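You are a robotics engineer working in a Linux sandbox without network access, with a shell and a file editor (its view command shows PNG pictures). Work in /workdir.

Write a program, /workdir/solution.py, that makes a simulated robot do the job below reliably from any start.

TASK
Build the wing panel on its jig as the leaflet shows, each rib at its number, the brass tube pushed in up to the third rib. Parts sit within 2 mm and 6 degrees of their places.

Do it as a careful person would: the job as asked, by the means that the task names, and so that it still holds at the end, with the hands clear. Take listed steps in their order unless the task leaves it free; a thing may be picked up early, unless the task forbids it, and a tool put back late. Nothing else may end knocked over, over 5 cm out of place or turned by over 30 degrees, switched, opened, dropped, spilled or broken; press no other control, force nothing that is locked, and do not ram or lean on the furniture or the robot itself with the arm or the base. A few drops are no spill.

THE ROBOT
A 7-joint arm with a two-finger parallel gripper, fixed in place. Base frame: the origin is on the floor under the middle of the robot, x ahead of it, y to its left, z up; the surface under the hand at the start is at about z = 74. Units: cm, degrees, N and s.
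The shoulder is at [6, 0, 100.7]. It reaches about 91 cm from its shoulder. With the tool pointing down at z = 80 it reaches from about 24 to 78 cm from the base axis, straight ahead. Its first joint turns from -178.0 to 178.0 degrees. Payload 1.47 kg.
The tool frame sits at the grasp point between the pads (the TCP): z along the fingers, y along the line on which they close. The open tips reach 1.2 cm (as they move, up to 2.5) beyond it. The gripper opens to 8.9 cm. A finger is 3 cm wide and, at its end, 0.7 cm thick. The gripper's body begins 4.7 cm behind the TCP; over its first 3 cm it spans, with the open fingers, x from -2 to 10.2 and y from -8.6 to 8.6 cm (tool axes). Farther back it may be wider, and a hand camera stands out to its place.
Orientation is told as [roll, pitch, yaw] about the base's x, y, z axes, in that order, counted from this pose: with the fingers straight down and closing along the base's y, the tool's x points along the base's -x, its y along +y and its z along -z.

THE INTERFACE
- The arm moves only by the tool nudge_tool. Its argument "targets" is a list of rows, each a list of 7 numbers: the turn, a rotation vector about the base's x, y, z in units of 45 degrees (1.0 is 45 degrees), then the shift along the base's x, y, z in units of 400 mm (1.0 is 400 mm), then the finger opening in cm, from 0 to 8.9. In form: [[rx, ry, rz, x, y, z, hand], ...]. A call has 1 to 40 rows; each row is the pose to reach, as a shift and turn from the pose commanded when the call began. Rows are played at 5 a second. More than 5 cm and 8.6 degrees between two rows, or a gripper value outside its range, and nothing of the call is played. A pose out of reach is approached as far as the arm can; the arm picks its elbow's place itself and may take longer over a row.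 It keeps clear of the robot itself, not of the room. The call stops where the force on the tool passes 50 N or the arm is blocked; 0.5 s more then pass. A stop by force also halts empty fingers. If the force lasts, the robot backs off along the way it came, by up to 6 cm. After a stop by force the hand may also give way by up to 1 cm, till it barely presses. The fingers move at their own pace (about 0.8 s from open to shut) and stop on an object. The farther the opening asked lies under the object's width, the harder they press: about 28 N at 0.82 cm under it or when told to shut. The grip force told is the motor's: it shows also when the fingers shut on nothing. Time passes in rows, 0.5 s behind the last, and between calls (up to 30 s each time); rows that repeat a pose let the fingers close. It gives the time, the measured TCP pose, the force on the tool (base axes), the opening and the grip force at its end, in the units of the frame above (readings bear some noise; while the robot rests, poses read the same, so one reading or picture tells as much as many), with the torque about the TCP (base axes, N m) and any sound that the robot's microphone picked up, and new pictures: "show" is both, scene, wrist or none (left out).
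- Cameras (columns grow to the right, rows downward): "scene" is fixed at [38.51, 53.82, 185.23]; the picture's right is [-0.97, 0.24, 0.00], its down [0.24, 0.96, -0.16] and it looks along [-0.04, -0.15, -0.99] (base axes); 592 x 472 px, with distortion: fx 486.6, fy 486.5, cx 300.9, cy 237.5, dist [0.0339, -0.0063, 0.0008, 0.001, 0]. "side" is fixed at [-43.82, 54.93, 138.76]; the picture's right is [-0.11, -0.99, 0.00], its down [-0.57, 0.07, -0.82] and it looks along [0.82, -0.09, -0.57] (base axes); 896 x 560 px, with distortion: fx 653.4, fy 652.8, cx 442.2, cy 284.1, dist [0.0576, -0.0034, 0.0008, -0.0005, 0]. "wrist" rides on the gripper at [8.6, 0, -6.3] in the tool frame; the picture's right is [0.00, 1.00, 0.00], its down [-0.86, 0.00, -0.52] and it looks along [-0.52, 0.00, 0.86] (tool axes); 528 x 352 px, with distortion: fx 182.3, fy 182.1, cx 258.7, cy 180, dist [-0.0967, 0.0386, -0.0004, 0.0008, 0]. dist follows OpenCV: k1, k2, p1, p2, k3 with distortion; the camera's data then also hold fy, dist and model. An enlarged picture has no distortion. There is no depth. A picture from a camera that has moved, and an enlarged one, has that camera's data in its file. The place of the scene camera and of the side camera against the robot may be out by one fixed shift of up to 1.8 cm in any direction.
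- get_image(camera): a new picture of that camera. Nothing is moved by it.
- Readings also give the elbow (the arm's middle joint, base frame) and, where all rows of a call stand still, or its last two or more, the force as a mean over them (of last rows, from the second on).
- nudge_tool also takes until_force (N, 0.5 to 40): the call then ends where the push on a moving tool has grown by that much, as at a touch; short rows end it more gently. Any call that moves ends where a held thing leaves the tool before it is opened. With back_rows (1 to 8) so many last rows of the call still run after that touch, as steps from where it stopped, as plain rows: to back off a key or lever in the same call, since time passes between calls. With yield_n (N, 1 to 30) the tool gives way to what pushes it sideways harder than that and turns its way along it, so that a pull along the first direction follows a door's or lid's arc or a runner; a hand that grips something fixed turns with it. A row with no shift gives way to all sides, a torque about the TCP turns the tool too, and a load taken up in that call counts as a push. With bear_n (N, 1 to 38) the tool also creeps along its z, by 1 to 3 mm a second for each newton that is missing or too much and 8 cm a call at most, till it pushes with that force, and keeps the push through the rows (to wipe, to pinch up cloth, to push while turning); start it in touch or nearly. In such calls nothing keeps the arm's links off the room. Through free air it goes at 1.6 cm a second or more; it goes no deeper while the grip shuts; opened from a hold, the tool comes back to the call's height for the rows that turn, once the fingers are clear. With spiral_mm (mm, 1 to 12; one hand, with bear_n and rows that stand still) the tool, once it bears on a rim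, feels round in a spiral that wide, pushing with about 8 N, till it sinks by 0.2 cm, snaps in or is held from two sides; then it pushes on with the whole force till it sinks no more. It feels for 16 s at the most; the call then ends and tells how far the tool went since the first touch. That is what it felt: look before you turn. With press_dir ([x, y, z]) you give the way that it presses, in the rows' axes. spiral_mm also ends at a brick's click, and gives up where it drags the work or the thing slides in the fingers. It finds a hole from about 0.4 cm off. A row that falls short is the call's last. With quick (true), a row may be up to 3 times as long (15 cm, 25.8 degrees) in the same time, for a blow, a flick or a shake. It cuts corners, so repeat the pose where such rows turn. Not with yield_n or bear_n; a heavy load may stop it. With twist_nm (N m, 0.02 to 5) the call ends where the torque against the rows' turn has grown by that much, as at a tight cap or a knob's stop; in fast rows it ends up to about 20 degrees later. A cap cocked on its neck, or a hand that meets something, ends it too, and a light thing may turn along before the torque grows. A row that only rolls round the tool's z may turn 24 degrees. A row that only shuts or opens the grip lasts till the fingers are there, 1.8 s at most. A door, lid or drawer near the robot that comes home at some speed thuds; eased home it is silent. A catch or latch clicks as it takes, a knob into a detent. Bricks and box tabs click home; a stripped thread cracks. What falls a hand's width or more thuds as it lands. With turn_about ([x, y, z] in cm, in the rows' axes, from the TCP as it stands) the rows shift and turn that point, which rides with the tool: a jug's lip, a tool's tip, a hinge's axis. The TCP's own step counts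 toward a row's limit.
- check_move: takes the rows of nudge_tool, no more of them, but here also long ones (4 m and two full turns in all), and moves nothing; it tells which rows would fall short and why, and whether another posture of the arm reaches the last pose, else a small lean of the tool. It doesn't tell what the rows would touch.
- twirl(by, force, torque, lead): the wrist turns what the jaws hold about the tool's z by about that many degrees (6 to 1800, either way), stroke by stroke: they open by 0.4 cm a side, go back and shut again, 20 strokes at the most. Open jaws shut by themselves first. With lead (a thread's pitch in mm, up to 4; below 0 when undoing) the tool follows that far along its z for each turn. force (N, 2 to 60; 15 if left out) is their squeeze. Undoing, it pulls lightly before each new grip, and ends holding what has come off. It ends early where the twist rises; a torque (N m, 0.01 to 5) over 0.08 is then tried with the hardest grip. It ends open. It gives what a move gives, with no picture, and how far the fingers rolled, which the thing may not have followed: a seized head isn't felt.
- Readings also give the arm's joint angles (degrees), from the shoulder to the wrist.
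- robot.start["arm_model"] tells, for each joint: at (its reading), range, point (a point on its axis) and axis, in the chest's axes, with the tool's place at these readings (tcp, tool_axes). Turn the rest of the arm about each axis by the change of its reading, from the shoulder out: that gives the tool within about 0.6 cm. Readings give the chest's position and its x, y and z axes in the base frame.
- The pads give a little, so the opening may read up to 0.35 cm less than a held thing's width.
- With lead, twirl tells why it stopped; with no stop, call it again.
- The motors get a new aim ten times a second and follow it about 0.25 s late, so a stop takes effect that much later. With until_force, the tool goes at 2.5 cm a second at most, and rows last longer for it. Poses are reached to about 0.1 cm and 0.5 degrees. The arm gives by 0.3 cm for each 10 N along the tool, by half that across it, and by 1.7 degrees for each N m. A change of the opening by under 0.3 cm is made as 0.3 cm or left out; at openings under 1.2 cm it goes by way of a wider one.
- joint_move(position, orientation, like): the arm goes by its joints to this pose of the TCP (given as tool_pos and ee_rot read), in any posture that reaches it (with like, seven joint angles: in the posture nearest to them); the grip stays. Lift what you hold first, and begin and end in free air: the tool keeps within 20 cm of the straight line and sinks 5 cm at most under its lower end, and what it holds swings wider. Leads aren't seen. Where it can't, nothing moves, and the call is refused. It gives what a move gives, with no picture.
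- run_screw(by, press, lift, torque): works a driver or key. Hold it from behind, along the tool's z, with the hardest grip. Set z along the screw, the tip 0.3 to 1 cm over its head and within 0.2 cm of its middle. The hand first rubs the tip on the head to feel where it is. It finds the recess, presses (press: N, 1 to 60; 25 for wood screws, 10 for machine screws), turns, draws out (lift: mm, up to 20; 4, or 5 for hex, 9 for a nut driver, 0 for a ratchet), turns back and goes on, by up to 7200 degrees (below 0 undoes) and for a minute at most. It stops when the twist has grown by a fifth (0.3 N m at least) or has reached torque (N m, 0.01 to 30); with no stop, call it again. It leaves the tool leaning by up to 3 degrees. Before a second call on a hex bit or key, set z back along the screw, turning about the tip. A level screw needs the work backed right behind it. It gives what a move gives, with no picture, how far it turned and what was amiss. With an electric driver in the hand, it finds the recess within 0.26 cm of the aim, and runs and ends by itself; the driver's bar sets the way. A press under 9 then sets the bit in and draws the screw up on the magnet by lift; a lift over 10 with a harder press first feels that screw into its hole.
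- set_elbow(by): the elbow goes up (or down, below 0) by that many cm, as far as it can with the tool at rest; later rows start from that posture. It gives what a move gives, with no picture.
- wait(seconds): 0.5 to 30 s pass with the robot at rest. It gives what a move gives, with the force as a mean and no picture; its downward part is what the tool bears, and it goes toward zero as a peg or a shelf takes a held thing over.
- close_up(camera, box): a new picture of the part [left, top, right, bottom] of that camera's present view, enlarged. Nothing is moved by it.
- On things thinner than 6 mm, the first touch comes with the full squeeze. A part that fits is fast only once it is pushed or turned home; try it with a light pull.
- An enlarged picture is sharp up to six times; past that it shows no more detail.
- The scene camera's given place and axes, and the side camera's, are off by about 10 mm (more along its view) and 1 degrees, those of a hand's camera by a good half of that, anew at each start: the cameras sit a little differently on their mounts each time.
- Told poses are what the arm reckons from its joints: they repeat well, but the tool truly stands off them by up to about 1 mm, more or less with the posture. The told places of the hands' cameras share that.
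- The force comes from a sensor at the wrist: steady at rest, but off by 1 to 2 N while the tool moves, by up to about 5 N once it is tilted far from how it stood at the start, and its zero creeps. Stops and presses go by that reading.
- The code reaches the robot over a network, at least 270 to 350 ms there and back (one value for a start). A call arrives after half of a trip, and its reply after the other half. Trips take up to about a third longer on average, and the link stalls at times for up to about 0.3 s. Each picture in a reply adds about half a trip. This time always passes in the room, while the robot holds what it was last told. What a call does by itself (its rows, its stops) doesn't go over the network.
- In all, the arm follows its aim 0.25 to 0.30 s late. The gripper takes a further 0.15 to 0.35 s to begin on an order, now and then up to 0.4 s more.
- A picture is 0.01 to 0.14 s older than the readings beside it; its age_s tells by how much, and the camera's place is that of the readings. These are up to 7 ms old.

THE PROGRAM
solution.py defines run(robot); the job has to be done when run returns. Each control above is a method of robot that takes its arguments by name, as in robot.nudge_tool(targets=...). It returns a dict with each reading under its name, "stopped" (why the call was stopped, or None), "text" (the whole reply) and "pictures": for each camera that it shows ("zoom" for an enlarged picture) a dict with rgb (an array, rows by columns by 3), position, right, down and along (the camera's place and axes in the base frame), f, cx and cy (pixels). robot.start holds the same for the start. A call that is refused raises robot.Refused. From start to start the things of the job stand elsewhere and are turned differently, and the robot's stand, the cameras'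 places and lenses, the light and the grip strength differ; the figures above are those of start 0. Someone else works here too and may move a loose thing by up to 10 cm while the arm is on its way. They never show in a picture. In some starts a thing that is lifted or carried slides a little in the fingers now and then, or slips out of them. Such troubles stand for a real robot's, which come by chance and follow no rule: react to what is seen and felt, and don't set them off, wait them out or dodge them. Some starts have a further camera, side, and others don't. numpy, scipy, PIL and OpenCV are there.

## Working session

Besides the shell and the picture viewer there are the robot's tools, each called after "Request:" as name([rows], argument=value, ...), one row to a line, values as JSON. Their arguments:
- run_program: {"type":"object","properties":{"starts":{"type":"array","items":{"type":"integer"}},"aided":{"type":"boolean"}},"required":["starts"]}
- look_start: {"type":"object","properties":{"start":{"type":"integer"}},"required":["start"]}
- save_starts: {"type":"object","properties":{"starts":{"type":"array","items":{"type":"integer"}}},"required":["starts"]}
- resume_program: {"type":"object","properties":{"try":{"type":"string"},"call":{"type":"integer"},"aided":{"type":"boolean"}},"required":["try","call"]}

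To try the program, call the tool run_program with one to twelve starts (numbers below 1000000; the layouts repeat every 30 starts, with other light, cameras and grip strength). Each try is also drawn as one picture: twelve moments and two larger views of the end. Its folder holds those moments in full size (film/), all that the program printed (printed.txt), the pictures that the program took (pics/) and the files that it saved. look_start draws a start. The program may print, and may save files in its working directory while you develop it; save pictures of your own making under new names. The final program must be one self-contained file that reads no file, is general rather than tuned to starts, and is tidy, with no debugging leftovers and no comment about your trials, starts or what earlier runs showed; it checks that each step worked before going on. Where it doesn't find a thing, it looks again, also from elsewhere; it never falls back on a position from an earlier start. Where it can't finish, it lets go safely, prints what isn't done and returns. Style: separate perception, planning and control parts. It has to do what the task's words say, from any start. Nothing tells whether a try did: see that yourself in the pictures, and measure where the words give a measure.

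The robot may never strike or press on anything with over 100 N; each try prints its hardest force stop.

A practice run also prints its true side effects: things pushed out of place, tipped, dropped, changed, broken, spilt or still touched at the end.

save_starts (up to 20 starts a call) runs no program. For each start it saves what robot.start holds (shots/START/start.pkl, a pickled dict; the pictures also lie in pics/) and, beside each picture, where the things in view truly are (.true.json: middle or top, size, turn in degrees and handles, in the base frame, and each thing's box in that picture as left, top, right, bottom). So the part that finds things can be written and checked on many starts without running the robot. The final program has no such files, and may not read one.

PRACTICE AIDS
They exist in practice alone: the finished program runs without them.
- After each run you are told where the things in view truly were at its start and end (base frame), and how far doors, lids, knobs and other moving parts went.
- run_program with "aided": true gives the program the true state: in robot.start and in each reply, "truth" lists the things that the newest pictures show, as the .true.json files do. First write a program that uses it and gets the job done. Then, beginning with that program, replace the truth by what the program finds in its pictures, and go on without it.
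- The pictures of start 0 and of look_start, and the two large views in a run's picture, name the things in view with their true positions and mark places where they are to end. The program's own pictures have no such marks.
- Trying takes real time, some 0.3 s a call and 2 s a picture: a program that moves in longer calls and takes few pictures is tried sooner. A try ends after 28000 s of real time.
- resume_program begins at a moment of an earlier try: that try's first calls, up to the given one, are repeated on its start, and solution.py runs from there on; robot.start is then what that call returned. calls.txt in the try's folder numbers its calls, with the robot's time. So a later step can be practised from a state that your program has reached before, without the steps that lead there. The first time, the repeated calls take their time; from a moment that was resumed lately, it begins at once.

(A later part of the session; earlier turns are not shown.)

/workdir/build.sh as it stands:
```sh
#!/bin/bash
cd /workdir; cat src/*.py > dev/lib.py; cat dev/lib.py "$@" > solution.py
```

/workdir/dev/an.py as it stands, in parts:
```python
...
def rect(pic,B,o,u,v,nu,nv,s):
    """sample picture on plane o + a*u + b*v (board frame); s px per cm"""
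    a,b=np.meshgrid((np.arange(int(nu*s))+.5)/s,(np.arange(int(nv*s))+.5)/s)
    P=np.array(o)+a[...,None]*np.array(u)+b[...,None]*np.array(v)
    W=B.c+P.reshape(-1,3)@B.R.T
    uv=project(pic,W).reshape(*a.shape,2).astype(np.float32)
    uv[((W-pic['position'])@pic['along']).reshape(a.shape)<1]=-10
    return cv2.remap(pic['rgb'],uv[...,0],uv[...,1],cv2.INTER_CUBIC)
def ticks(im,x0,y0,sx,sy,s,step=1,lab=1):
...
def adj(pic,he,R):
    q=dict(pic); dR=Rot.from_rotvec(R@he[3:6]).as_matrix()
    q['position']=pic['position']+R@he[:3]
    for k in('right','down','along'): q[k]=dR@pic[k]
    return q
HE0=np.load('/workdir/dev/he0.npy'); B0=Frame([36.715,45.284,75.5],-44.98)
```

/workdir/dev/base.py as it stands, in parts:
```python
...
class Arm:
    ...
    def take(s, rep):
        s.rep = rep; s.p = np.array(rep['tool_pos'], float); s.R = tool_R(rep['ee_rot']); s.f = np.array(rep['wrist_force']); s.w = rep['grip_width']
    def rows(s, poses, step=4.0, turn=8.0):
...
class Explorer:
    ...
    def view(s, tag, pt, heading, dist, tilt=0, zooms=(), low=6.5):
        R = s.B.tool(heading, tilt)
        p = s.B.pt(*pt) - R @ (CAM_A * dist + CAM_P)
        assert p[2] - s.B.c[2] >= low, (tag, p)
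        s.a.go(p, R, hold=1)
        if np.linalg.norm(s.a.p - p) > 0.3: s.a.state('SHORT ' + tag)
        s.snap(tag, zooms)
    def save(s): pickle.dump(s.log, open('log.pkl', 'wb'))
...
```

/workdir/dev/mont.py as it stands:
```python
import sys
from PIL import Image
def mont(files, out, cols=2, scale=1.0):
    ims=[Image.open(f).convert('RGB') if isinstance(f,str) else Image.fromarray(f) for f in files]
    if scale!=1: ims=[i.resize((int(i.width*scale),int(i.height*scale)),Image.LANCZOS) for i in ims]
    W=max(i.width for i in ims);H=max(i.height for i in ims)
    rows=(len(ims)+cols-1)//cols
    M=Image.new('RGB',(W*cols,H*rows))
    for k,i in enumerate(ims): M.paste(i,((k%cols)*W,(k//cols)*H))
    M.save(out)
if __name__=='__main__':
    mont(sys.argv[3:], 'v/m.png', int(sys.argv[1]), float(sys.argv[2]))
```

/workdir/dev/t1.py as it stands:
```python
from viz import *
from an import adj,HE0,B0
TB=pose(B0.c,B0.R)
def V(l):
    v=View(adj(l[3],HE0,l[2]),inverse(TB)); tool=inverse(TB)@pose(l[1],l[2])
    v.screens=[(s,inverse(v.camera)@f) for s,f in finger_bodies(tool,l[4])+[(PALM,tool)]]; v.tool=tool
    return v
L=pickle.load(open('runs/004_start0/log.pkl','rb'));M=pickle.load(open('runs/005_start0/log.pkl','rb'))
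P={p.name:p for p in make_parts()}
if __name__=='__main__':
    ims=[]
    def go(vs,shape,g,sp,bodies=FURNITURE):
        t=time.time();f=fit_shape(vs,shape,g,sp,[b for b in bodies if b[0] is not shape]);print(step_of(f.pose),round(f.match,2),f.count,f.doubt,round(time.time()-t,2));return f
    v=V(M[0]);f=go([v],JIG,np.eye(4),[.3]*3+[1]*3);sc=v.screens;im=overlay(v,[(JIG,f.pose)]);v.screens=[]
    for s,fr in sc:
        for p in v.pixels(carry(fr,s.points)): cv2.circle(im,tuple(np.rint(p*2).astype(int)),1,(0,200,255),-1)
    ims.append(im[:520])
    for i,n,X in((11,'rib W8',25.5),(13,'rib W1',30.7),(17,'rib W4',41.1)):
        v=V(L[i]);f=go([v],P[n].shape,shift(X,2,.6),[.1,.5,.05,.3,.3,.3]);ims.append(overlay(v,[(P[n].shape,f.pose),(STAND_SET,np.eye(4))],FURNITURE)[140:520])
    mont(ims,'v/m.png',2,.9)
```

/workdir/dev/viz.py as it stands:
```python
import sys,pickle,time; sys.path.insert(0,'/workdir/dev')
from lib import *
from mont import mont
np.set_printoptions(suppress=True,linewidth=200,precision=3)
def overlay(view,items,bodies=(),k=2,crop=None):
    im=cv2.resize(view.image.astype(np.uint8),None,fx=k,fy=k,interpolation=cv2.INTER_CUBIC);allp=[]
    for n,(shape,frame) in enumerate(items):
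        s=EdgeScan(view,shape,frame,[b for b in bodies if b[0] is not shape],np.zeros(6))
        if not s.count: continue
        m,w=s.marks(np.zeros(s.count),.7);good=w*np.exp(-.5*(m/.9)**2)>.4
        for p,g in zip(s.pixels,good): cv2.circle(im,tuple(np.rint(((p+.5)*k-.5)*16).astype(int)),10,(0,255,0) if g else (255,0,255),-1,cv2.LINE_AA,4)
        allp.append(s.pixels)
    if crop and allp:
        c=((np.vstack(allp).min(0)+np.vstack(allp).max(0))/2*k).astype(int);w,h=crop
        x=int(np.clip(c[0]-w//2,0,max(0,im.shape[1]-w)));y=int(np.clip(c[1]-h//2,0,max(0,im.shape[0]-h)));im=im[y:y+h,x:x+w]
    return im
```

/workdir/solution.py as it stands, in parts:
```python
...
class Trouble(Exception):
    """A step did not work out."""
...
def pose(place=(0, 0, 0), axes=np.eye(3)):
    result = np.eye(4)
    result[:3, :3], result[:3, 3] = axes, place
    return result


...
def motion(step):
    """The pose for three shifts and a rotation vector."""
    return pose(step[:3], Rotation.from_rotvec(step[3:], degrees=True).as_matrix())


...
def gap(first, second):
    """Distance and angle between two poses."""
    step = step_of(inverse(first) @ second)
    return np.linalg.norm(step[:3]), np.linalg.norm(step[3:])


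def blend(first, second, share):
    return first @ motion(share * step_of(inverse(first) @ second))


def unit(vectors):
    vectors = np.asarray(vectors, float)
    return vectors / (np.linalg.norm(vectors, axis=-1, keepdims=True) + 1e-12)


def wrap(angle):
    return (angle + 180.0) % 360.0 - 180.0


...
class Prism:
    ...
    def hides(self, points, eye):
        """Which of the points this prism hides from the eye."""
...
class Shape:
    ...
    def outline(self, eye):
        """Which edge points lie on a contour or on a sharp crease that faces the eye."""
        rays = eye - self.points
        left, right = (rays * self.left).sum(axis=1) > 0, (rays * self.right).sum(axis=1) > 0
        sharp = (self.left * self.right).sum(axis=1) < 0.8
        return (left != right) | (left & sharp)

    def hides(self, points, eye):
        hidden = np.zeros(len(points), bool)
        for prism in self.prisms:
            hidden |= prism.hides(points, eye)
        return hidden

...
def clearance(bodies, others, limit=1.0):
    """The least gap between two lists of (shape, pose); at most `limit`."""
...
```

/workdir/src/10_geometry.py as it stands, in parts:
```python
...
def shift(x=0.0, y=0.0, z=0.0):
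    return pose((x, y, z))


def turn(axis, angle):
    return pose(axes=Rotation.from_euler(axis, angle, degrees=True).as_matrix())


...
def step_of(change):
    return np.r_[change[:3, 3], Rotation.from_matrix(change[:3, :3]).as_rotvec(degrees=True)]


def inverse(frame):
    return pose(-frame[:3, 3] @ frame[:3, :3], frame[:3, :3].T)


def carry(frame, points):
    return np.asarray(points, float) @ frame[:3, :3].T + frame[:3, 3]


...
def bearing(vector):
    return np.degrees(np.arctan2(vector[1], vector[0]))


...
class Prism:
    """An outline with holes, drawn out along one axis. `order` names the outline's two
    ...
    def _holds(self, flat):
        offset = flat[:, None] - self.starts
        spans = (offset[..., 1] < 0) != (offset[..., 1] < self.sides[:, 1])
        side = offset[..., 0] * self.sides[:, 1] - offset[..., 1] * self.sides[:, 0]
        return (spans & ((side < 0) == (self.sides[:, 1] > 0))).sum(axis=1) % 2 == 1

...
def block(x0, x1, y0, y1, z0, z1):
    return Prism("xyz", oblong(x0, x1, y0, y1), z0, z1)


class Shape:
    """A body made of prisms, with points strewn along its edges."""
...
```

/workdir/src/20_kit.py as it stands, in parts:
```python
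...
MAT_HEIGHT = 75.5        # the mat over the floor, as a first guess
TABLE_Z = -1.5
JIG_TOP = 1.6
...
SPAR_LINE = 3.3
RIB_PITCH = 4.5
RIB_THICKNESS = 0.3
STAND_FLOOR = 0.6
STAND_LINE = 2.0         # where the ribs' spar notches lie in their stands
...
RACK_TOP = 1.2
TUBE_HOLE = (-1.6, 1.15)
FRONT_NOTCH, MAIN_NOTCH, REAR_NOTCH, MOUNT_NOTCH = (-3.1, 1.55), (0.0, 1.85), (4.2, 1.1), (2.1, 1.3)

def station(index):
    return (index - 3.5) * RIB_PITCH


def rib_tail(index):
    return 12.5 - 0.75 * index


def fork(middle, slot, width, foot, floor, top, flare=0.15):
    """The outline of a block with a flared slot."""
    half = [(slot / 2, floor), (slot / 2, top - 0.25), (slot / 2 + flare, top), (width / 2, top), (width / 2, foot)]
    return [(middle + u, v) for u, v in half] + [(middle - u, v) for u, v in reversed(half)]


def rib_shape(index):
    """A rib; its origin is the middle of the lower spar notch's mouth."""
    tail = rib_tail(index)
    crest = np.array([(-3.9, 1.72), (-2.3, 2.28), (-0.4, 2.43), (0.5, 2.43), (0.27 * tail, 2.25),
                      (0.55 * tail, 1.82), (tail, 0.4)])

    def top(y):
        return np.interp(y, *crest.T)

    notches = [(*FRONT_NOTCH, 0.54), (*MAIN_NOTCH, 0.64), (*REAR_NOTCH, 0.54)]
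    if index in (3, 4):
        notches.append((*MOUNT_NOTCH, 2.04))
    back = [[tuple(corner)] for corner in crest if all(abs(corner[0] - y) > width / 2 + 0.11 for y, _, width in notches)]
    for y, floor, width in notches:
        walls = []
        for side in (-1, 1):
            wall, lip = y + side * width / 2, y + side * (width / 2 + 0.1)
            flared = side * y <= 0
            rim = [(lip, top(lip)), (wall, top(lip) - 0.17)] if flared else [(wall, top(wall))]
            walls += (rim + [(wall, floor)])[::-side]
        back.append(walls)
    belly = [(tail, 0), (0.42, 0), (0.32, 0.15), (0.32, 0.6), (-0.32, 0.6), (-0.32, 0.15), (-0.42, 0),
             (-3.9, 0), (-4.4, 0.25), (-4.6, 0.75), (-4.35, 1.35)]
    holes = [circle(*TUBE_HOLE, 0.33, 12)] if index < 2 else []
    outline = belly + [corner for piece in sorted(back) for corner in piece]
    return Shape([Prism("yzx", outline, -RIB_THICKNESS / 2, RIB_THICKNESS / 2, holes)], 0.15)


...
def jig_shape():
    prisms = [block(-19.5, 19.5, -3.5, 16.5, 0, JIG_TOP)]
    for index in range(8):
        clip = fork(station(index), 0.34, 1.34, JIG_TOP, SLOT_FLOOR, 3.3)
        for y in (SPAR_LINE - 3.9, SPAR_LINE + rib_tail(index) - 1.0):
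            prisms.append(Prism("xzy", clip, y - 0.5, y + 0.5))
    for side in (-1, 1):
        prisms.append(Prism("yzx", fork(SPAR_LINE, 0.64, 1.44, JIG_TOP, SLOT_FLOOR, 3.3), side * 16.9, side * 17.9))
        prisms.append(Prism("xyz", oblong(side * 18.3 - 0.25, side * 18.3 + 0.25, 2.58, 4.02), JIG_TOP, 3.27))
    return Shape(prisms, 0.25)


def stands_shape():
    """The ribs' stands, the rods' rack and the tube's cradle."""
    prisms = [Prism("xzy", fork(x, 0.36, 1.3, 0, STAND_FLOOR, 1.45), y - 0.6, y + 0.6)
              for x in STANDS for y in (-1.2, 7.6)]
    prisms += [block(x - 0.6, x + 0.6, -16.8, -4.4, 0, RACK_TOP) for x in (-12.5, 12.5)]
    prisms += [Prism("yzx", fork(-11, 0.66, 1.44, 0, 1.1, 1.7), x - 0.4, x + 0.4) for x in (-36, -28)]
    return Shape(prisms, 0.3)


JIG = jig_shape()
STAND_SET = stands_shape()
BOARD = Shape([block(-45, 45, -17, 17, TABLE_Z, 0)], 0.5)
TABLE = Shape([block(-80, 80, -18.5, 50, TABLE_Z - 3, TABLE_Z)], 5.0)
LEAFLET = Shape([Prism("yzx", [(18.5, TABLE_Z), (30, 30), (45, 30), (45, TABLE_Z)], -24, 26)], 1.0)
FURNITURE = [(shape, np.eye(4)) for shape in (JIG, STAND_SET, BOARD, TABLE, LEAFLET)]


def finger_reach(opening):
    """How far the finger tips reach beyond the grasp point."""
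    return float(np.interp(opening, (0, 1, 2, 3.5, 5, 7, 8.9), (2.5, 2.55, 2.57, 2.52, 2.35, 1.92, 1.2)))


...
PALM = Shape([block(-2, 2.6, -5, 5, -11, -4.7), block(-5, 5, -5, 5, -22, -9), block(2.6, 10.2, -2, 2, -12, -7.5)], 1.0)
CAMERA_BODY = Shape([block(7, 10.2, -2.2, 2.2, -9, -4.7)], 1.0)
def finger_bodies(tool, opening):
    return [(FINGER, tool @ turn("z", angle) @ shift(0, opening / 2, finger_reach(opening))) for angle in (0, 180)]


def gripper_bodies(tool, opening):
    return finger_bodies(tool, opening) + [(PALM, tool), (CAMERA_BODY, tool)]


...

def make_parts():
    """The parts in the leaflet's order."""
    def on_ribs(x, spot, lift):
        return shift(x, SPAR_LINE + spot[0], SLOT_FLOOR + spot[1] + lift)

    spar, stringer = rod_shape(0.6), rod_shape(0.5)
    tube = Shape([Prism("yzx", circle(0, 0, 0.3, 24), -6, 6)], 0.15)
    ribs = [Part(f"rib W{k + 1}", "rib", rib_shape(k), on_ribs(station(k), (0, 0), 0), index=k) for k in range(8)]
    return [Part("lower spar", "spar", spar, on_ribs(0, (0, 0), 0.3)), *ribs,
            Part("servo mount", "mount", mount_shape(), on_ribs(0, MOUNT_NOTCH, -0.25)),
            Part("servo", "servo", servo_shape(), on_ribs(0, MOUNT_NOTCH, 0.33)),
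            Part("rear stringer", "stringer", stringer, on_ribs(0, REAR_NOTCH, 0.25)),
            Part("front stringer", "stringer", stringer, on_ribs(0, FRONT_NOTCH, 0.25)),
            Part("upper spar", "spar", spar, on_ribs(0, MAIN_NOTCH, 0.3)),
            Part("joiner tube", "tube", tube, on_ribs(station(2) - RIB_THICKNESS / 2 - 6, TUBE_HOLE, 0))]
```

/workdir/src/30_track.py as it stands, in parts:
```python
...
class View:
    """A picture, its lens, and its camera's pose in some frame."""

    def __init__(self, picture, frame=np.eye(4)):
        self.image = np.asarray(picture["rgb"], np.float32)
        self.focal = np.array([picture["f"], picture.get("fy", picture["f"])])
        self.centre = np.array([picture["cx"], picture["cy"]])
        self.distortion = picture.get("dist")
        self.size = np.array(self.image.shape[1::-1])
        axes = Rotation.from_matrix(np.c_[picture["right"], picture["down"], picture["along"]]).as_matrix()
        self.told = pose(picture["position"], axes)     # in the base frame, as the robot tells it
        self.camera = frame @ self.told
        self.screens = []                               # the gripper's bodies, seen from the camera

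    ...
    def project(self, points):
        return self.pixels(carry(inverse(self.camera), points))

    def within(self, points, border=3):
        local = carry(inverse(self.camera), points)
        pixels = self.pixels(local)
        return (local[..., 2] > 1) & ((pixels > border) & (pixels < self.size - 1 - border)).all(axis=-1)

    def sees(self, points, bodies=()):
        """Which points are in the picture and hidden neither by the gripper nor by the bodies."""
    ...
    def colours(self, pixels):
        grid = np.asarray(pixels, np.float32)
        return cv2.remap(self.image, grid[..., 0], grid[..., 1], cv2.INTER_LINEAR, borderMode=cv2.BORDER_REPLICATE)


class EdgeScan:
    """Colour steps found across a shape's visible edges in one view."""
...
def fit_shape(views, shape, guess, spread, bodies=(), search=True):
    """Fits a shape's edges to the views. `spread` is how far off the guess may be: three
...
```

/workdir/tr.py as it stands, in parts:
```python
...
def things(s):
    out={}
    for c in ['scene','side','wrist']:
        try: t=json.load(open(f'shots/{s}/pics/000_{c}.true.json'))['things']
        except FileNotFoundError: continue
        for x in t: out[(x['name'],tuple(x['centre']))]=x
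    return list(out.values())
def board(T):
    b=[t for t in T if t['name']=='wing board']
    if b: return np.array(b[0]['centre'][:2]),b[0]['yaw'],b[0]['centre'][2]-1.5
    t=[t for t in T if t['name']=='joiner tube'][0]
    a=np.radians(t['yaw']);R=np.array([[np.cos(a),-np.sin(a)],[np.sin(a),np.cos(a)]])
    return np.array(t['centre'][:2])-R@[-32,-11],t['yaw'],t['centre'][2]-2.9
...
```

View /workdir/v/m.png

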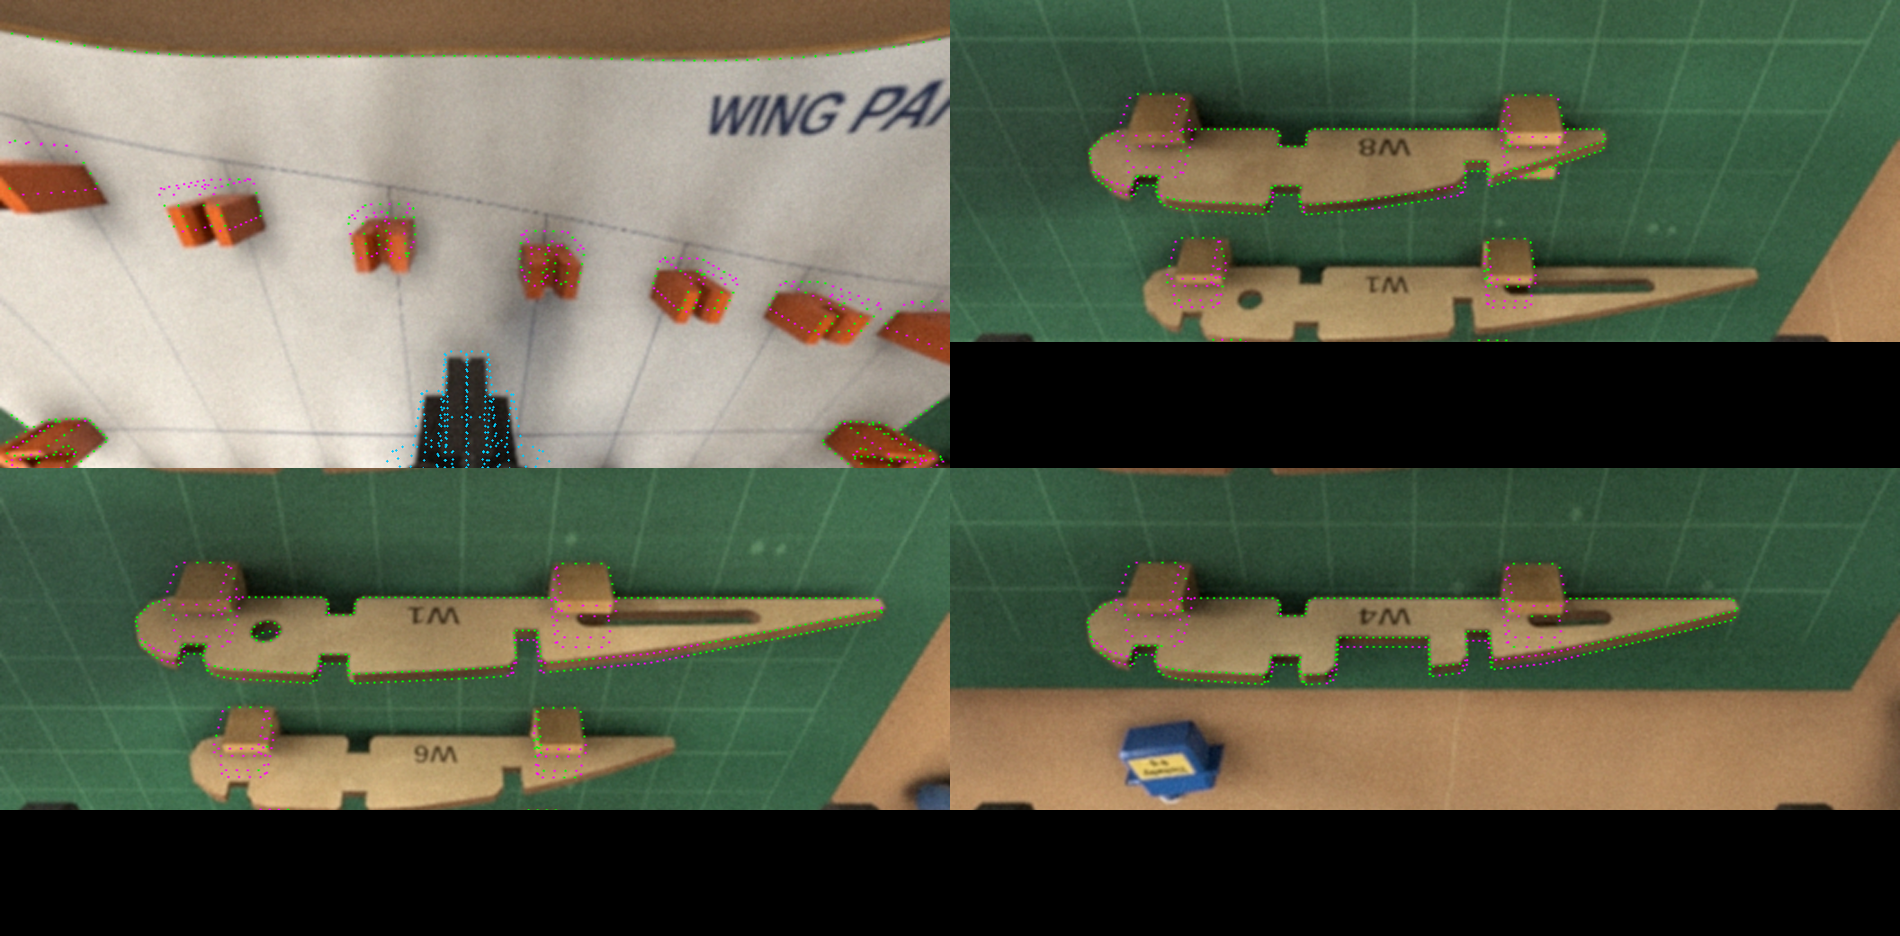

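```bash
cd /workdir; cat > dev/t2.py <<'E'
from t1 import *
vs=[V(M[0]),V(M[19]),V(L[20]),V(L[23]),V(L[21]),V(L[22]),V(L[24]),V(M[6])]
def one(vs,pr,g,sp):
    f=fit_shape(vs,Shape(pr,.1),g,sp);return step_of(f.pose)[:3].round(3),round(f.match,2),f.count
for i in range(8):
    c=Prism("xzy",fork(0,.34,1.34,1.6,2.6,3.3),-.5,.5)
    print(i,one(vs,[c],shift(station(i),3.3+rib_tail(i)-1.6),[.05,.15,.03,0,0,0]),3.3+rib_tail(i),one(vs,[c],shift(station(i),-.6),[.05,.1,.03,0,0,0]))
ribs=[(11,7,25.5),(13,0,30.7),(15,5,35.9),(17,3,41.1),(37,4,-25.5),(39,1,-30.7),(41,6,-35.9),(43,2,-41.1)]
import matplotlib; 
E
sed -i '$d' dev/t2.py; cat >> dev/t2.py <<'E'
ys=np.r_[-4.2,-3.9,-3.5,-2.5,-2,-1.5,-1,-.6,.6,.8,1.5,2,2.5,3,3.4,3.7,4.7,5,5.5,6,7,8,9,10,11,12]
print('  ',' '.join(f'{y:5.1f}' for y in ys))
out={}
for i,k,X in sorted(ribs,key=lambda r:r[1]):
    v=V(L[i]);sh=P[f'rib W{k+1}'].shape
    f=fit_shape([v],sh,shift(X,2,.6),[.1,.3,.05,.1,.1,.1],FURNITURE);s=-np.sign(X)
    row=[]
    def edge(y,x,z0,r=.12):
        z=z0+np.arange(-r,r,.005);pts=np.stack(np.broadcast_arrays(x,y+np.linspace(-.04,.04,5)[:,None],z),-1)
        c=v.colours(v.project(carry(f.pose,pts))).mean(0);g=np.linalg.norm(ndimage.gaussian_filter1d(c,4,axis=0,order=1,mode='nearest'),axis=1);return z[g.argmax()]
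    ring=sh.prisms[0].rings[0]
    for y in ys:
        if y>rib_tail(k)-.1: continue
        zz=np.arange(2.6,0,-.01);z0=zz[sh.prisms[0]._holds(np.c_[np.full(len(zz),y),zz]).argmax()]
        row.append(edge(y,-s*.15,z0)-edge(1.5,s*.15,0))
    print(k+1,' ',' '.join(f'{z:5.2f}' for z in row),step_of(f.pose)[:3])
E
python3 dev/t2.py; python3 - <<'E'
import sys; sys.path.insert(0,'dev')
from an import *
L=pickle.load(open('runs/004_start0/log.pkl','rb'))
ims=[]
def R(i,o,u,v,nu,nv,s,x0,y0,sy=-1):
    ims.append(ticks(rect(adj(L[i][3],HE0,L[i][2]),B0,o,u,v,nu,nv,s),x0,y0,1,sy,s,.2,1))
R(11,(23.5,9.5,1.2),(1,0,0),(0,-1,0),5,4,80,23.5,9.5)
R(11,(23.5,1,1.2),(1,0,0),(0,-1,0),5,4,80,23.5,1)
R(11,(25.5-.62,5,3),(0,1,0),(0,0,-1),5,4,80,5,3)
R(11,(25.5-.62,-3.5,3),(0,1,0),(0,0,-1),5,4,80,-3.5,3)
R(47,(-30.5,-9,1.6),(1,0,0),(0,-1,0),5,4,80,-30.5,-9)
R(45,(-35.6,-13.5,3),(0,1,0),(0,0,-1),5,4,80,-13.5,3)
R(27,(10.5,-10,1.2),(1,0,0),(0,-1,0),5,4,80,10.5,-10)
R(22,(-15,-3.2,1.2),(1,0,0),(0,-1,0),5,4,80,-15,-3.2)
mont(ims,'v/m.png',4)
E
```

```text
0 (array([-15.748,  14.414,   0.007]), np.float64(0.78), 164) 15.8 (array([-15.718,  -0.561,   0.029]), np.float64(0.68), 465)
1 (array([-11.231,  13.656,  -0.004]), np.float64(0.76), 208) 15.05 (array([-11.207,  -0.57 ,   0.019]), np.float64(0.65), 371)
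2 (array([-6.715, 12.914,  0.005]), np.float64(0.8), 306) 14.3 (array([-6.742, -0.532,  0.007]), np.float64(0.7), 151)
3 (array([-2.213, 12.158,  0.009]), np.float64(0.82), 376) 13.55 (array([-2.223, -0.521, -0.001]), np.float64(0.64), 183)
4 (array([ 2.278, 11.415, -0.007]), np.float64(0.81), 302) 12.8 (array([ 2.292, -0.51 ,  0.001]), np.float64(0.66), 192)
5 (array([ 6.78 , 10.655, -0.   ]), np.float64(0.76), 342) 12.05 (array([ 6.789, -0.497,  0.02 ]), np.float64(0.67), 265)
6 (array([11.268,  9.916,  0.006]), np.float64(0.75), 162) 11.3 (array([11.272, -0.507,  0.014]), np.float64(0.69), 160)
7 (array([15.772,  9.173,  0.011]), np.float64(0.7), 97) 10.55 (array([15.805, -0.534,  0.018]), np.float64(0.64), 293)
    -4.2  -3.9  -3.5  -2.5  -2.0  -1.5  -1.0  -0.6   0.6   0.8   1.5   2.0   2.5   3.0   3.4   3.7   4.7   5.0   5.5   6.0   7.0   8.0   9.0  10.0  11.0  12.0
1    1.52  1.77  1.83  2.25  2.35  2.35  2.44  2.39  2.39  2.40  2.35  2.33  2.29  2.25  2.18  2.13  2.06  2.01  1.93  1.84  1.69  1.48  1.27  1.05  0.78  0.51 [30.775  2.013  0.552]
2    1.48  1.72  1.78  2.21  2.30  2.34  2.37  2.38  2.38  2.36  2.32  2.30  2.28  2.20  2.14  2.09  1.98  1.93  1.83  1.75  1.56  1.30  1.08  0.83  0.56 [-30.759   1.931   0.592]
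3    1.44  1.70  1.77  2.20  2.27  2.31  2.28  2.33  2.32  2.32  2.28  2.27  2.19  2.12  2.08  2.07  1.88  1.82  1.73  1.66  1.40  1.17  0.89  0.61 [-41.152   1.946   0.575]
4    1.51  1.77  1.85  2.25  2.33  2.36  2.38  2.50  2.36  2.36  1.22  1.25  1.22  1.22  2.10  2.05  1.91  1.82  1.75  1.61  1.36  1.09  0.79  0.44 [41.152  2.022  0.607]
5    1.44  1.71  1.72  2.20  2.30  2.31  2.32  2.36  2.34  2.33  1.19  1.19  1.19  1.18  2.02  1.97  1.76  1.71  1.59  1.44  1.14  0.87  0.52 [-25.55    1.944   0.584]
6    1.52  1.78  1.82  2.25  2.33  2.38  2.39  2.40  2.39  2.38  2.29  2.23  2.18  2.07  2.06  1.95  1.74  1.66  1.51  1.35  1.02  0.69 [35.949  2.033  0.59 ]
7    1.45  1.72  1.82  2.21  2.28  2.33  2.37  2.35  2.34  2.31  2.30  2.20  2.12  2.00  1.89  1.82  1.57  1.45  1.28  1.07  0.72 [-35.935   1.95    0.585]
8    1.51  1.77  1.83  2.24  2.32  2.36  2.38  2.40  2.40  2.36  2.25  2.15  2.04  2.02  1.84  1.87  1.46  1.32  1.12  0.95  0.47 [25.566  2.011  0.578]
```

View /workdir/v/m.png

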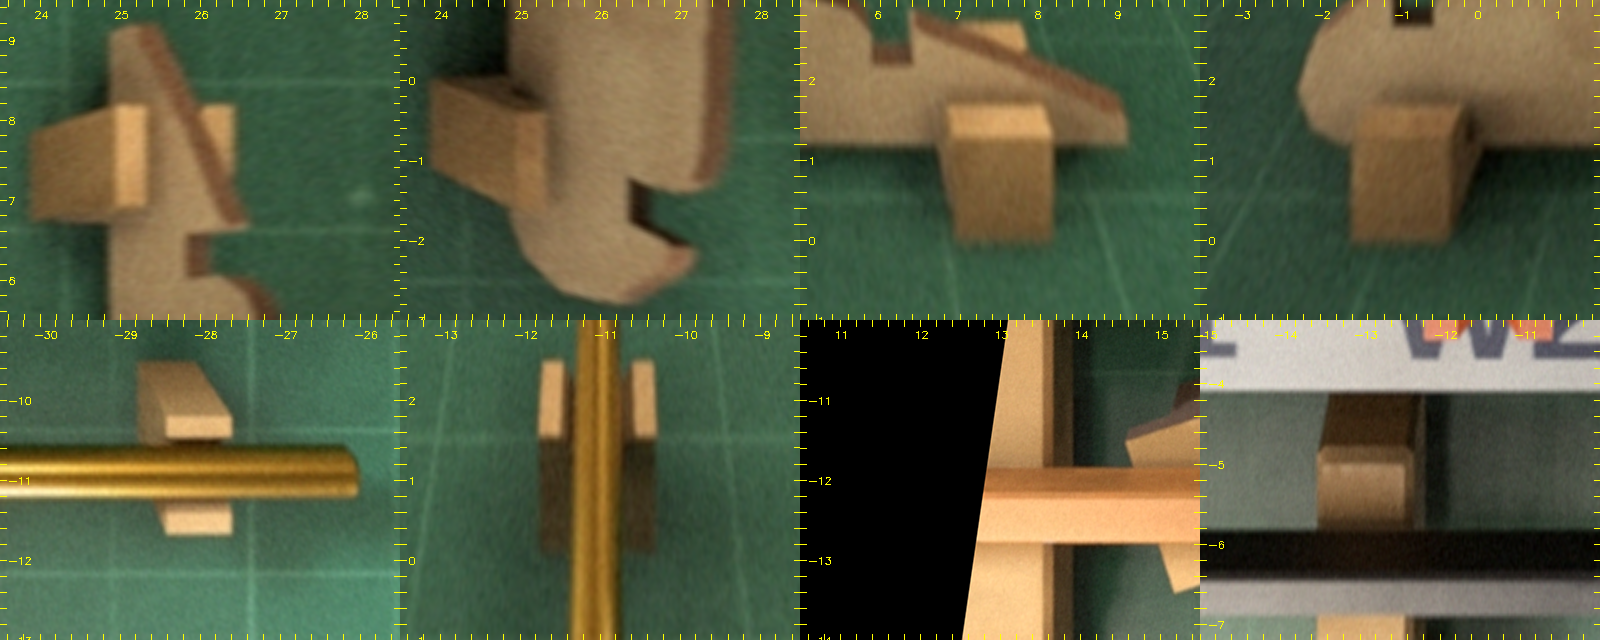

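```bash
cd /workdir; python3 - <<'E'
import re
s=open('src/20_kit.py').read()
s=s.replace('''    crest = np.array([(-3.9, 1.72), (-2.3, 2.28), (-0.4, 2.43), (0.5, 2.43), (0.27 * tail, 2.25),
                      (0.55 * tail, 1.82), (tail, 0.4)])
''','''    aft = np.linspace(0, 1, 11)
    crest = np.vstack([[(-4.0, 1.69), (-3.3, 2.03), (-2.4, 2.26), (-1.4, 2.37)], np.c_[aft * tail, 2.4 - 2 * aft ** 1.72]])
''')
s=s.replace("for y in (SPAR_LINE - 3.9, SPAR_LINE + rib_tail(index) - 1.0):","for y in (SPAR_LINE - 3.8, SPAR_LINE + rib_tail(index) - 1.4):")
s=s.replace('''fork(x, 0.36, 1.3, 0, STAND_FLOOR, 1.45), y - 0.6, y + 0.6)
              for x in STANDS for y in (-1.2, 7.6)]''','''fork(x, 0.36, 1.36, 0, STAND_FLOOR, 1.2), y - 0.6, y + 0.6)
              for x in STANDS for y in (-1.0, 7.6)]''')
s=s.replace("block(x - 0.6, x + 0.6, -16.8, -4.4, 0, RACK_TOP) for x in (-12.5, 12.5)","block(x - 0.6, x + 0.6, -16.4, -4.8, 0, RACK_TOP) for x in (-13, 13)")
s=s.replace("fork(-11, 0.66, 1.44, 0, 1.1, 1.7)","fork(-11, 0.66, 1.44, 0, 1.1, 1.55)")
s=s.replace("(-3.1, 1.55), (0.0, 1.85), (4.2, 1.1), (2.1, 1.3)","(-3.1, 1.55), (0.0, 1.85), (4.2, 1.08), (2.1, 1.25)")
open('src/20_kit.py','w').write(s)
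E
cat > src/35_find.py <<'E'
# ======================================================================================
# Perception: finding things
# ======================================================================================

def plane_grid(x0, x1, y0, y1, z, cell):
    x, y = np.meshgrid(np.arange(x0, x1, cell), np.arange(y0, y1, cell))
    return np.dstack([x, y, np.full_like(x, z)])


def is_green(colours):
    red, green, blue = np.moveaxis(colours, -1, 0)
    return (green - red > 0.1 * (green + red + 10)) & (green > 0.95 * blue)


def find_board(views):
    """The board's rough pose in the base frame, from the green of its mat."""
    grid = plane_grid(-70.0, 130.0, -130.0, 130.0, MAT_HEIGHT, 1.0)
    evidence = sum(view.within(grid) * (2.0 * is_green(view.colours(view.project(grid))) - 1) for view in views)
    patch = plane_grid(-55.0, 56.0, -55.0, 56.0, 0.0, 1.0)
    best_score, best = -np.inf, None
    for yaw in range(-180, 180, 3):
        x, y, _ = np.moveaxis(carry(turn("z", -yaw), patch), -1, 0)
        mat = (np.abs(x) < 45) & (np.abs(y) < 17) & ~((np.abs(x) < 19.5) & (y > -3.5))
        template = np.where(mat, 1.0, -0.7 * ((np.abs(x) < 49) & (np.abs(y) < 21)))
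        scores = cv2.filter2D(evidence.astype(np.float32), -1, template.astype(np.float32), borderType=cv2.BORDER_CONSTANT)
        scores[grid @ turn("z", yaw)[:3, 1] < 20] = -np.inf      # the noses point to the robot's side
        cell = np.unravel_index(scores.argmax(), scores.shape)
        if scores[cell] > best_score:
            best_score, best = scores[cell], shift(*grid[cell]) @ turn("z", yaw)
    return best


E
./build.sh; cat > dev/t3.py <<'E'
from viz import *
sys.path.insert(0,'/workdir'); import tr
ims=[]
for s in range(10):
    d=pickle.load(open(f'shots/{s}/start.pkl','rb'));c,yaw,z=tr.board(tr.things(s))
    vs={k:View(p) for k,p in d['pictures'].items()};t=time.time()
    out=[]
    for names in (('scene','wrist','side'),('scene','wrist'),('scene',)):
        B=find_board([vs[n] for n in names]);out.append(np.r_[B[:2,3]-c,bearing(B[:3,0])-yaw].round(1))
    TB=shift(*c,75.5)@turn('z',yaw)
    # leaflet corners: show the scene picture with a grid on a leaning plane
    v=View(d['pictures']['scene'],inverse(TB));f=fit_shape([v],JIG,np.eye(4),[1.5,1.5,1.5,.7,.7,1.5]);v.camera=inverse(f.pose)@v.camera
    print(s,*out,round(time.time()-t,1),round(f.match,2))
    if s in(1,2,5,7,9,6):
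        g=plane_grid(-40.,60.,10.,60.,-1.5,.2)[::-1];im=v.colours(v.project(g)).astype(np.uint8)
        from an import ticks
        ims.append(ticks(im,-40,60,1,-1,5,5,10));print(v.camera[:3,3])
mont(ims,'v/m.png',3)
E
python3 dev/t3.py
```

```text
0 [ 2.2  0.7 -0. ] [ 1.2  0.7 -0. ] [ 3.2 -0.3 -0. ] 1.5 0.79
1 [ 1.7 -0.7 -0. ] [ 1.7 -0.7 -0. ] [ 1.7 -0.7 -0. ] 1.3 0.69
[ 26.028 -28.393 105.288]
2 [-0.3  1.3 -0. ] [-0.3  1.3 -0. ] [ 0.7  1.3 -0. ] 1.4 0.52
[ 18.822 -38.67  103.558]
3 [-0.2  0.3 -0. ] [-0.2  0.3 -0. ] [-0.2  0.3 -0. ] 1.3 0.34
4 [ 0.4 -0.3 -0. ] [-1.6  0.7 -0. ] [-1.6  0.7 -0. ] 1.3 0.72
5 [ 1.4 -0.3 -0. ] [ 1.4 -0.3 -0. ] [ 2.4 -0.3 -0. ] 1.3 0.65
[ 10.788 -33.255 105.016]
6 [ 0.8  0.3 -0. ] [ 0.8  0.3 -0. ] [ 0.8  0.3 -0. ] 1.3 0.69
[ -2.917 -21.862 106.664]
7 [ 0.8  0.2 -0. ] [ 0.8  0.2 -0. ] [ 0.8  1.2 -0. ] 1.2 0.72
[ 30.788 -24.033  99.247]
8 [ 0.3 -1.2 -0. ] [ 1.3 -3.2 -0. ] [ 1.3 -3.2 -0. ] 1.2 0.26
9 [-1.  0.  0.] [-4.  0.  0.] [-4.  0.  0.] 1.2 0.36
[  6.75  -29.429 109.663]
```

View /workdir/v/m.png

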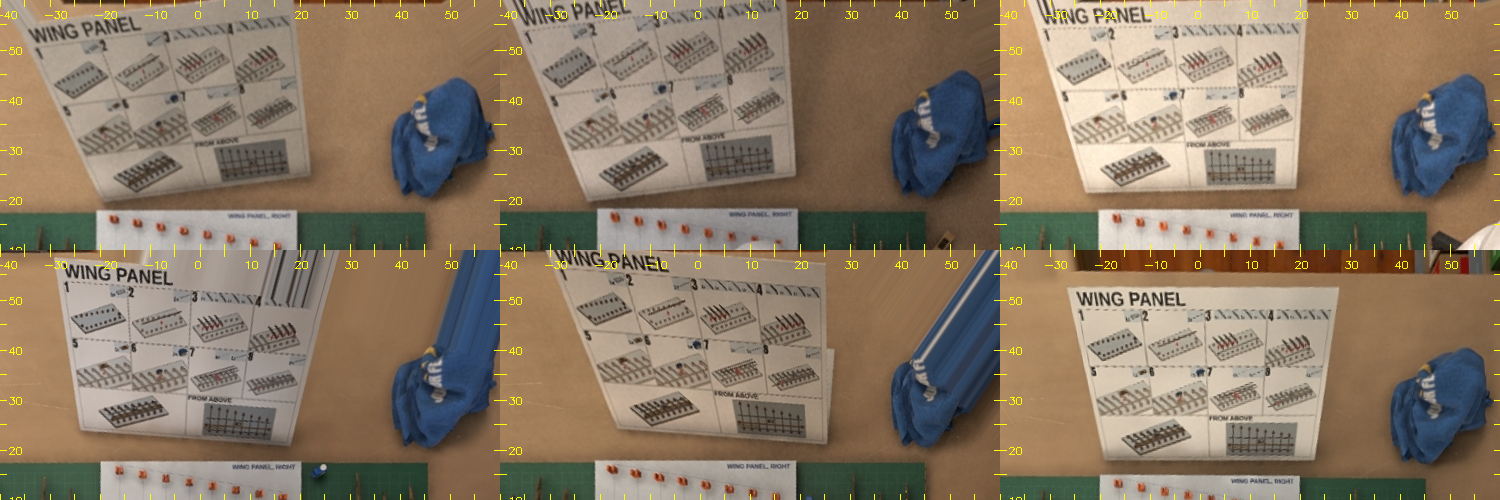

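```bash
cd /workdir; python3 - <<'E'
s=open('src/20_kit.py').read()
s=s.replace('''LEAFLET = Shape([Prism("yzx", [(18.5, TABLE_Z), (30, 30), (45, 30), (45, TABLE_Z)], -24, 26)], 1.0)
FURNITURE = [(shape, np.eye(4)) for shape in (JIG, STAND_SET, BOARD, TABLE, LEAFLET)]
''','''KEEP_OUT = Shape([Prism("yzx", [(19, TABLE_Z), (32, 30), (45, 30), (45, TABLE_Z)], -25, 26),      # the leaflet
                  block(36, 62, 19, 46, TABLE_Z, 8)], 1.0)                                       # the rag
FURNITURE = [(shape, np.eye(4)) for shape in (JIG, STAND_SET, BOARD, TABLE, KEEP_OUT)]


def ground_height(x, y):
    on_board = (np.abs(x) < 45) & (np.abs(y) < 17)
    on_jig = (np.abs(x) < 19.5) & (np.abs(y - 6.5) < 10)
    return np.where(on_jig, JIG_TOP, np.where(on_board, 0.0, TABLE_Z))
''')
s=s.replace('''def make_parts():''','''def surroundings(parts, without=None):
    """All that stands on the table, as far as it is known."""
    return FURNITURE + [(part.shape, part.pose) for part in parts if part is not without and part.pose is not None]


def make_parts():''')
open('src/20_kit.py','w').write(s)
s=open('src/30_track.py').read()
s=s.replace('''    def __init__(self, picture, frame=np.eye(4)):''','''    def __init__(self, picture):''').replace('''        self.camera = frame @ self.told
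''','''        self.camera = self.told
        self.tool = None                                # the tool's pose, for the hand's camera
''')
open('src/30_track.py','w').write(s)
E
cat >> src/35_find.py <<'E'
def find_jig(view, guess):
    """Fits the jig to one picture, from a guess that may be some centimetres off."""
    plate = Shape(JIG.prisms[:1], 0.5)
    fits = [fit_shape([view], plate, guess @ shift(x, y), (1.2, 1.2, 1.0, 1, 1, 2))
            for x, y in ((0, 0), (2.5, 0), (-2.5, 0), (0, 2.5), (0, -2.5))]
    fits = [fit_shape([view], JIG, fit.pose, (0.2, 0.2, 0.2, 0.5, 0.5, 0.5)) for fit in fits]
    return max(fits, key=lambda fit: fit.match)


def calibrate(sightings, mount, level):
    """The camera's true pose on the tool and the board's correction, from pairs of a view and
    the jig's pose in it. `level` is the correction of the board's height, found by touch."""
    scans = [EdgeScan(view, JIG, jig, (), np.zeros(6)) for view, jig in sightings]
    marks = [scan.marks(np.zeros(scan.count), 0.7) for scan in scans]

    def unpack(values):
        return mount @ motion(values[:6]), motion(np.r_[values[6:8], level, 0, 0, values[8]])

    def misfit(values):
        camera, board = unpack(values)
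        return np.concatenate([weights * scan.offsets(scan.view.camera @ inverse(scan.view.tool @ camera) @ board, found)
                               for scan, (found, weights) in zip(scans, marks)])

    rough = least_squares(misfit, np.zeros(9))
    return unpack(least_squares(misfit, rough.x, loss="cauchy", f_scale=0.7).x)


def name_ribs(sightings, ribs):
    """Tells by their outlines which rib stands where. `sightings` maps a stand to its views."""
    found = {}
    for x, views in sightings.items():
        fits = [fit_shape(views, rib.shape, shift(x, STAND_LINE, STAND_FLOOR), (0.08, 0.6, 0.05, 0.3, 0.3, 0.3), FURNITURE)
                for rib in ribs]
        fit, rib = max(zip(fits, ribs), key=lambda pair: pair[0].match)
        if fit.match > max(0.55, found[rib].match if rib in found else 0):
            found[rib] = fit
    return {rib: fit.pose for rib, fit in found.items()}


def scan_rack(view):
    """The rods on the rack, as pairs of kind and rough pose."""
    grid = plane_grid(-10.0, 10.0, -16.4, -4.6, RACK_TOP + 0.4, 0.05)
    colours = np.median(view.colours(view.project(grid)), axis=1)
    labels, count = ndimage.label(ndimage.binary_opening(~is_green(colours), np.ones(7)))
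    rods = []
    for label in range(1, count + 1):
        red, _, blue = np.median(colours[labels == label], axis=0)
        kind, side = ("spar", 0.6) if red > 1.3 * blue and red > 90 else ("stringer", 0.5)
        rods.append((kind, shift(0, grid[labels == label, 0, 1].mean(), RACK_TOP + side / 2)))
    return rods


@dataclass
class Blob:
    place: np.ndarray
    heading: float      # of its long side
    length: float
    area: float
    blue: float         # the share of it that is blue


def foreign_blobs(view, bodies, region):
    """Patches of the region (x0, x1, y0, y1) that look neither like the ground nor like a known body."""
    cell = 0.15
    grid = plane_grid(*region, 0.0, cell)
    ground = grid[..., 2] = ground_height(grid[..., 0], grid[..., 1])
    seen = view.sees(grid.reshape(-1, 3), bodies).reshape(ground.shape)
    seen &= ndimage.maximum_filter(ground, 3) == ndimage.minimum_filter(ground, 3)
    seen = ndimage.binary_erosion(seen)
    colours = cv2.GaussianBlur(view.colours(view.project(grid)), (0, 0), 0.7)
    logs = np.log(colours + 12)
    foreign = seen & (ground == 0) & ~is_green(colours) & (colours.max(axis=2) > 35)
    for level in (TABLE_Z, JIG_TOP):
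        here = seen & (ground == level)
        if here.any():
            change = logs - np.median(logs[here], axis=0)
            foreign |= here & ((np.ptp(change, axis=2) > 0.22) | (change.mean(axis=2) < -0.55))
    foreign = ndimage.binary_opening(foreign, np.ones((2, 2)))
    labels, count = ndimage.label(ndimage.binary_dilation(foreign, iterations=4))
    blobs = []
    for label in range(1, count + 1):
        inside = foreign & (labels == label)
        if inside.sum() * cell ** 2 > 0.6:
            (x, y), sides, angle = cv2.minAreaRect(grid[inside][:, :2].astype(np.float32))
            foot = np.array([x, y, np.median(ground[inside])])
            ray = view.camera[:3, 3] - foot
            blobs.append(Blob(foot + 0.7 * ray / ray[2], angle + 90 * (sides[1] > sides[0]), max(sides), inside.sum() * cell ** 2,
                              np.mean(colours[inside][:, 2] > 1.4 * colours[inside][:, 0] + 5)))
    return blobs


def slope_maps(view, blur):
    """For eight directions, how near each pixel lies to a colour step across that direction."""
    smooth = cv2.GaussianBlur(view.image, (0, 0), 1.0)
    across, down = (cv2.Sobel(smooth, cv2.CV_32F, *order, scale=1 / 8) for order in ((1, 0), (0, 1)))
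    maps = []
    for angle in np.arange(8) * np.pi / 8:
        power = ((np.cos(angle) * across + np.sin(angle) * down) ** 2).mean(axis=2)
        whole = (across ** 2 + down ** 2).mean(axis=2)
        edge = (power / (whole + EdgeScan.FAINT ** 2)) ** 3
        maps.append(cv2.GaussianBlur(edge.astype(np.float32), (0, 0), blur))
    return np.array(maps)


def best_pose(views, shape, guesses, bodies, reach):
    """The best fit near any of the guesses, each of which may be off sideways by `reach`."""
    maps = [slope_maps(view, 2.5) for view in views]
    offsets = plane_grid(-reach, reach + 0.01, -reach, reach + 0.01, 0.0, reach / 9).reshape(-1, 1, 3)
    ranked = []
    for guess in guesses:
        scores = np.zeros(len(offsets))
        for view, slopes in zip(views, maps):
            eye = carry(inverse(guess), view.camera[:3, 3])
            chosen = np.flatnonzero(shape.outline(eye))
            chosen = chosen[::1 + len(chosen) // 160]
            points = shape.points[chosen]
            chosen = chosen[~shape.hides(points + 0.03 * unit(eye - points), eye)]
            points = carry(guess, shape.points[chosen])
            along = view.project(points + shape.strides[chosen] @ guess[:3, :3].T) - view.project(points)
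            sector = np.rint(np.arctan2(-along[:, 0], along[:, 1]) * 8 / np.pi).astype(int) % 8
            u, v = np.moveaxis(np.clip(np.rint(view.project(points + offsets)), 0, view.size - 1).astype(int), -1, 0)
            scores += slopes[sector, v, u].mean(axis=1)
        ranked.append((scores.max(), shift(*offsets[scores.argmax(), 0]) @ guess))
    ranked.sort(key=lambda pair: -pair[0])
    lever = np.linalg.norm(shape.most - shape.least) / 2
    spread = (0.2, 0.2, 0.2) + (min(7, 25 / lever),) * 3
    fits = [fit_shape(views, shape, guess, spread, bodies) for _, guess in ranked[:12]]
    best = max(fits, key=lambda fit: (fit.match - 0.3) * np.sqrt(fit.count))
    return fit_shape(views, shape, best.pose, spread, bodies)


def resting_poses(part, blob, leaning):
    """The ways in which a part can lie at a blob: flat on the ground, or else leaning."""
    rolls = {"servo": (0, 90, -90, 180), "mount": (0, 90, 180), "rib": (0,)}.get(part.kind, (0,))
    rests = [turn("x", roll) for roll in rolls]
    if part.kind == "servo":
        rests += [turn("y", 72), turn("y", -72)] * leaning
        yaws = np.arange(0, 360, 12)
    elif part.kind == "mount":
        yaws = np.arange(0, 180, 10)
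    else:
        yaws = blob.heading + np.arange(-6, 7, 2)
    leans = [turn(axis, angle) for axis in "xy" for angle in (-35, -18, 18, 35)] if leaning else [np.eye(4)]
    ground = ground_height(*blob.place[:2])
    poses = []
    for rest, yaw, lean in itertools.product(rests, yaws, leans):
        axes = turn("z", yaw) @ lean @ rest
        height = -carry(axes, part.shape.points)[:, 2].min()
        floors = {ground_height(blob.place[0] + dx, blob.place[1] + dy).item()
                  for dx, dy in ((2, 2), (2, -2), (-2, 2), (-2, -2))} if leaning else {ground}
        poses += [shift(*blob.place[:2], floor + height) @ axes for floor in floors]
    return poses


class Eye:
    """Takes the hand camera's pictures and places them in the board's frame."""

    def __init__(self, robot, arm):
        self.robot, self.arm = robot, arm
        self.lens = View(robot.start["pictures"]["wrist"])
        self.told_mount = inverse(arm.home) @ self.lens.told
        self.mount = self.told_mount

    def place(self, view):
        view.tool = inverse(self.arm.board) @ view.told @ inverse(self.told_mount)
        view.camera = view.tool @ self.mount
        view.screens = finger_bodies(inverse(self.mount), self.arm.width) + [(PALM, inverse(self.mount))]
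        return view

    def wide(self):
        return self.place(View(self.robot.get_image(camera="wrist")["pictures"]["wrist"]))

    def close(self, points, margin=0.8):
        """An enlarged picture of the points."""
        self.lens.camera = self.arm.tool @ self.mount
        points = np.atleast_2d(points)
        points = np.vstack([points + margin * side * axis for axis in np.eye(3) for side in (-1, 1)])
        pixels = self.lens.project(points[self.lens.within(points, 0)])
        if not len(pixels):
            return self.wide()
        middle = (pixels.min(axis=0) + pixels.max(axis=0)) / 2
        half = self.lens.size / 2 * np.clip((np.ptp(pixels, axis=0) / self.lens.size).max(), 1 / 6, 1)
        middle = np.clip(middle, half, self.lens.size - half)
        box = [int(round(value)) for value in (*(middle - half), *(middle + half))]
        return self.place(View(self.robot.close_up(camera="wrist", box=box)["pictures"]["zoom"]))


E
cat > src/50_plan.py <<'E'
# ======================================================================================
# Planning
# ======================================================================================

UP = np.array([0.0, 0.0, 1.0])
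SAFE_HEIGHT = 6.6       # what travels stays over this


def hand(heading, lean=0.0):
    """The tool pointing down with its camera toward `heading`; a lean swings the tips that way."""
    return turn("z", heading) @ turn("x", 180) @ turn("y", lean)


def split_heading(tool):
    """A tool's heading, and the least tilt that takes the upright tool to it."""
    tilt = Rotation.align_vectors([tool[:3, 2]], [-UP])[0]
    return bearing(tilt.inv().apply(tool[:3, 0])), tilt.as_rotvec(degrees=True)


def lowest(bodies):
    return min(carry(frame, shape.corners if shape in (PALM, CAMERA_BODY) else shape.points)[:, 2].min()
               for shape, frame in bodies)


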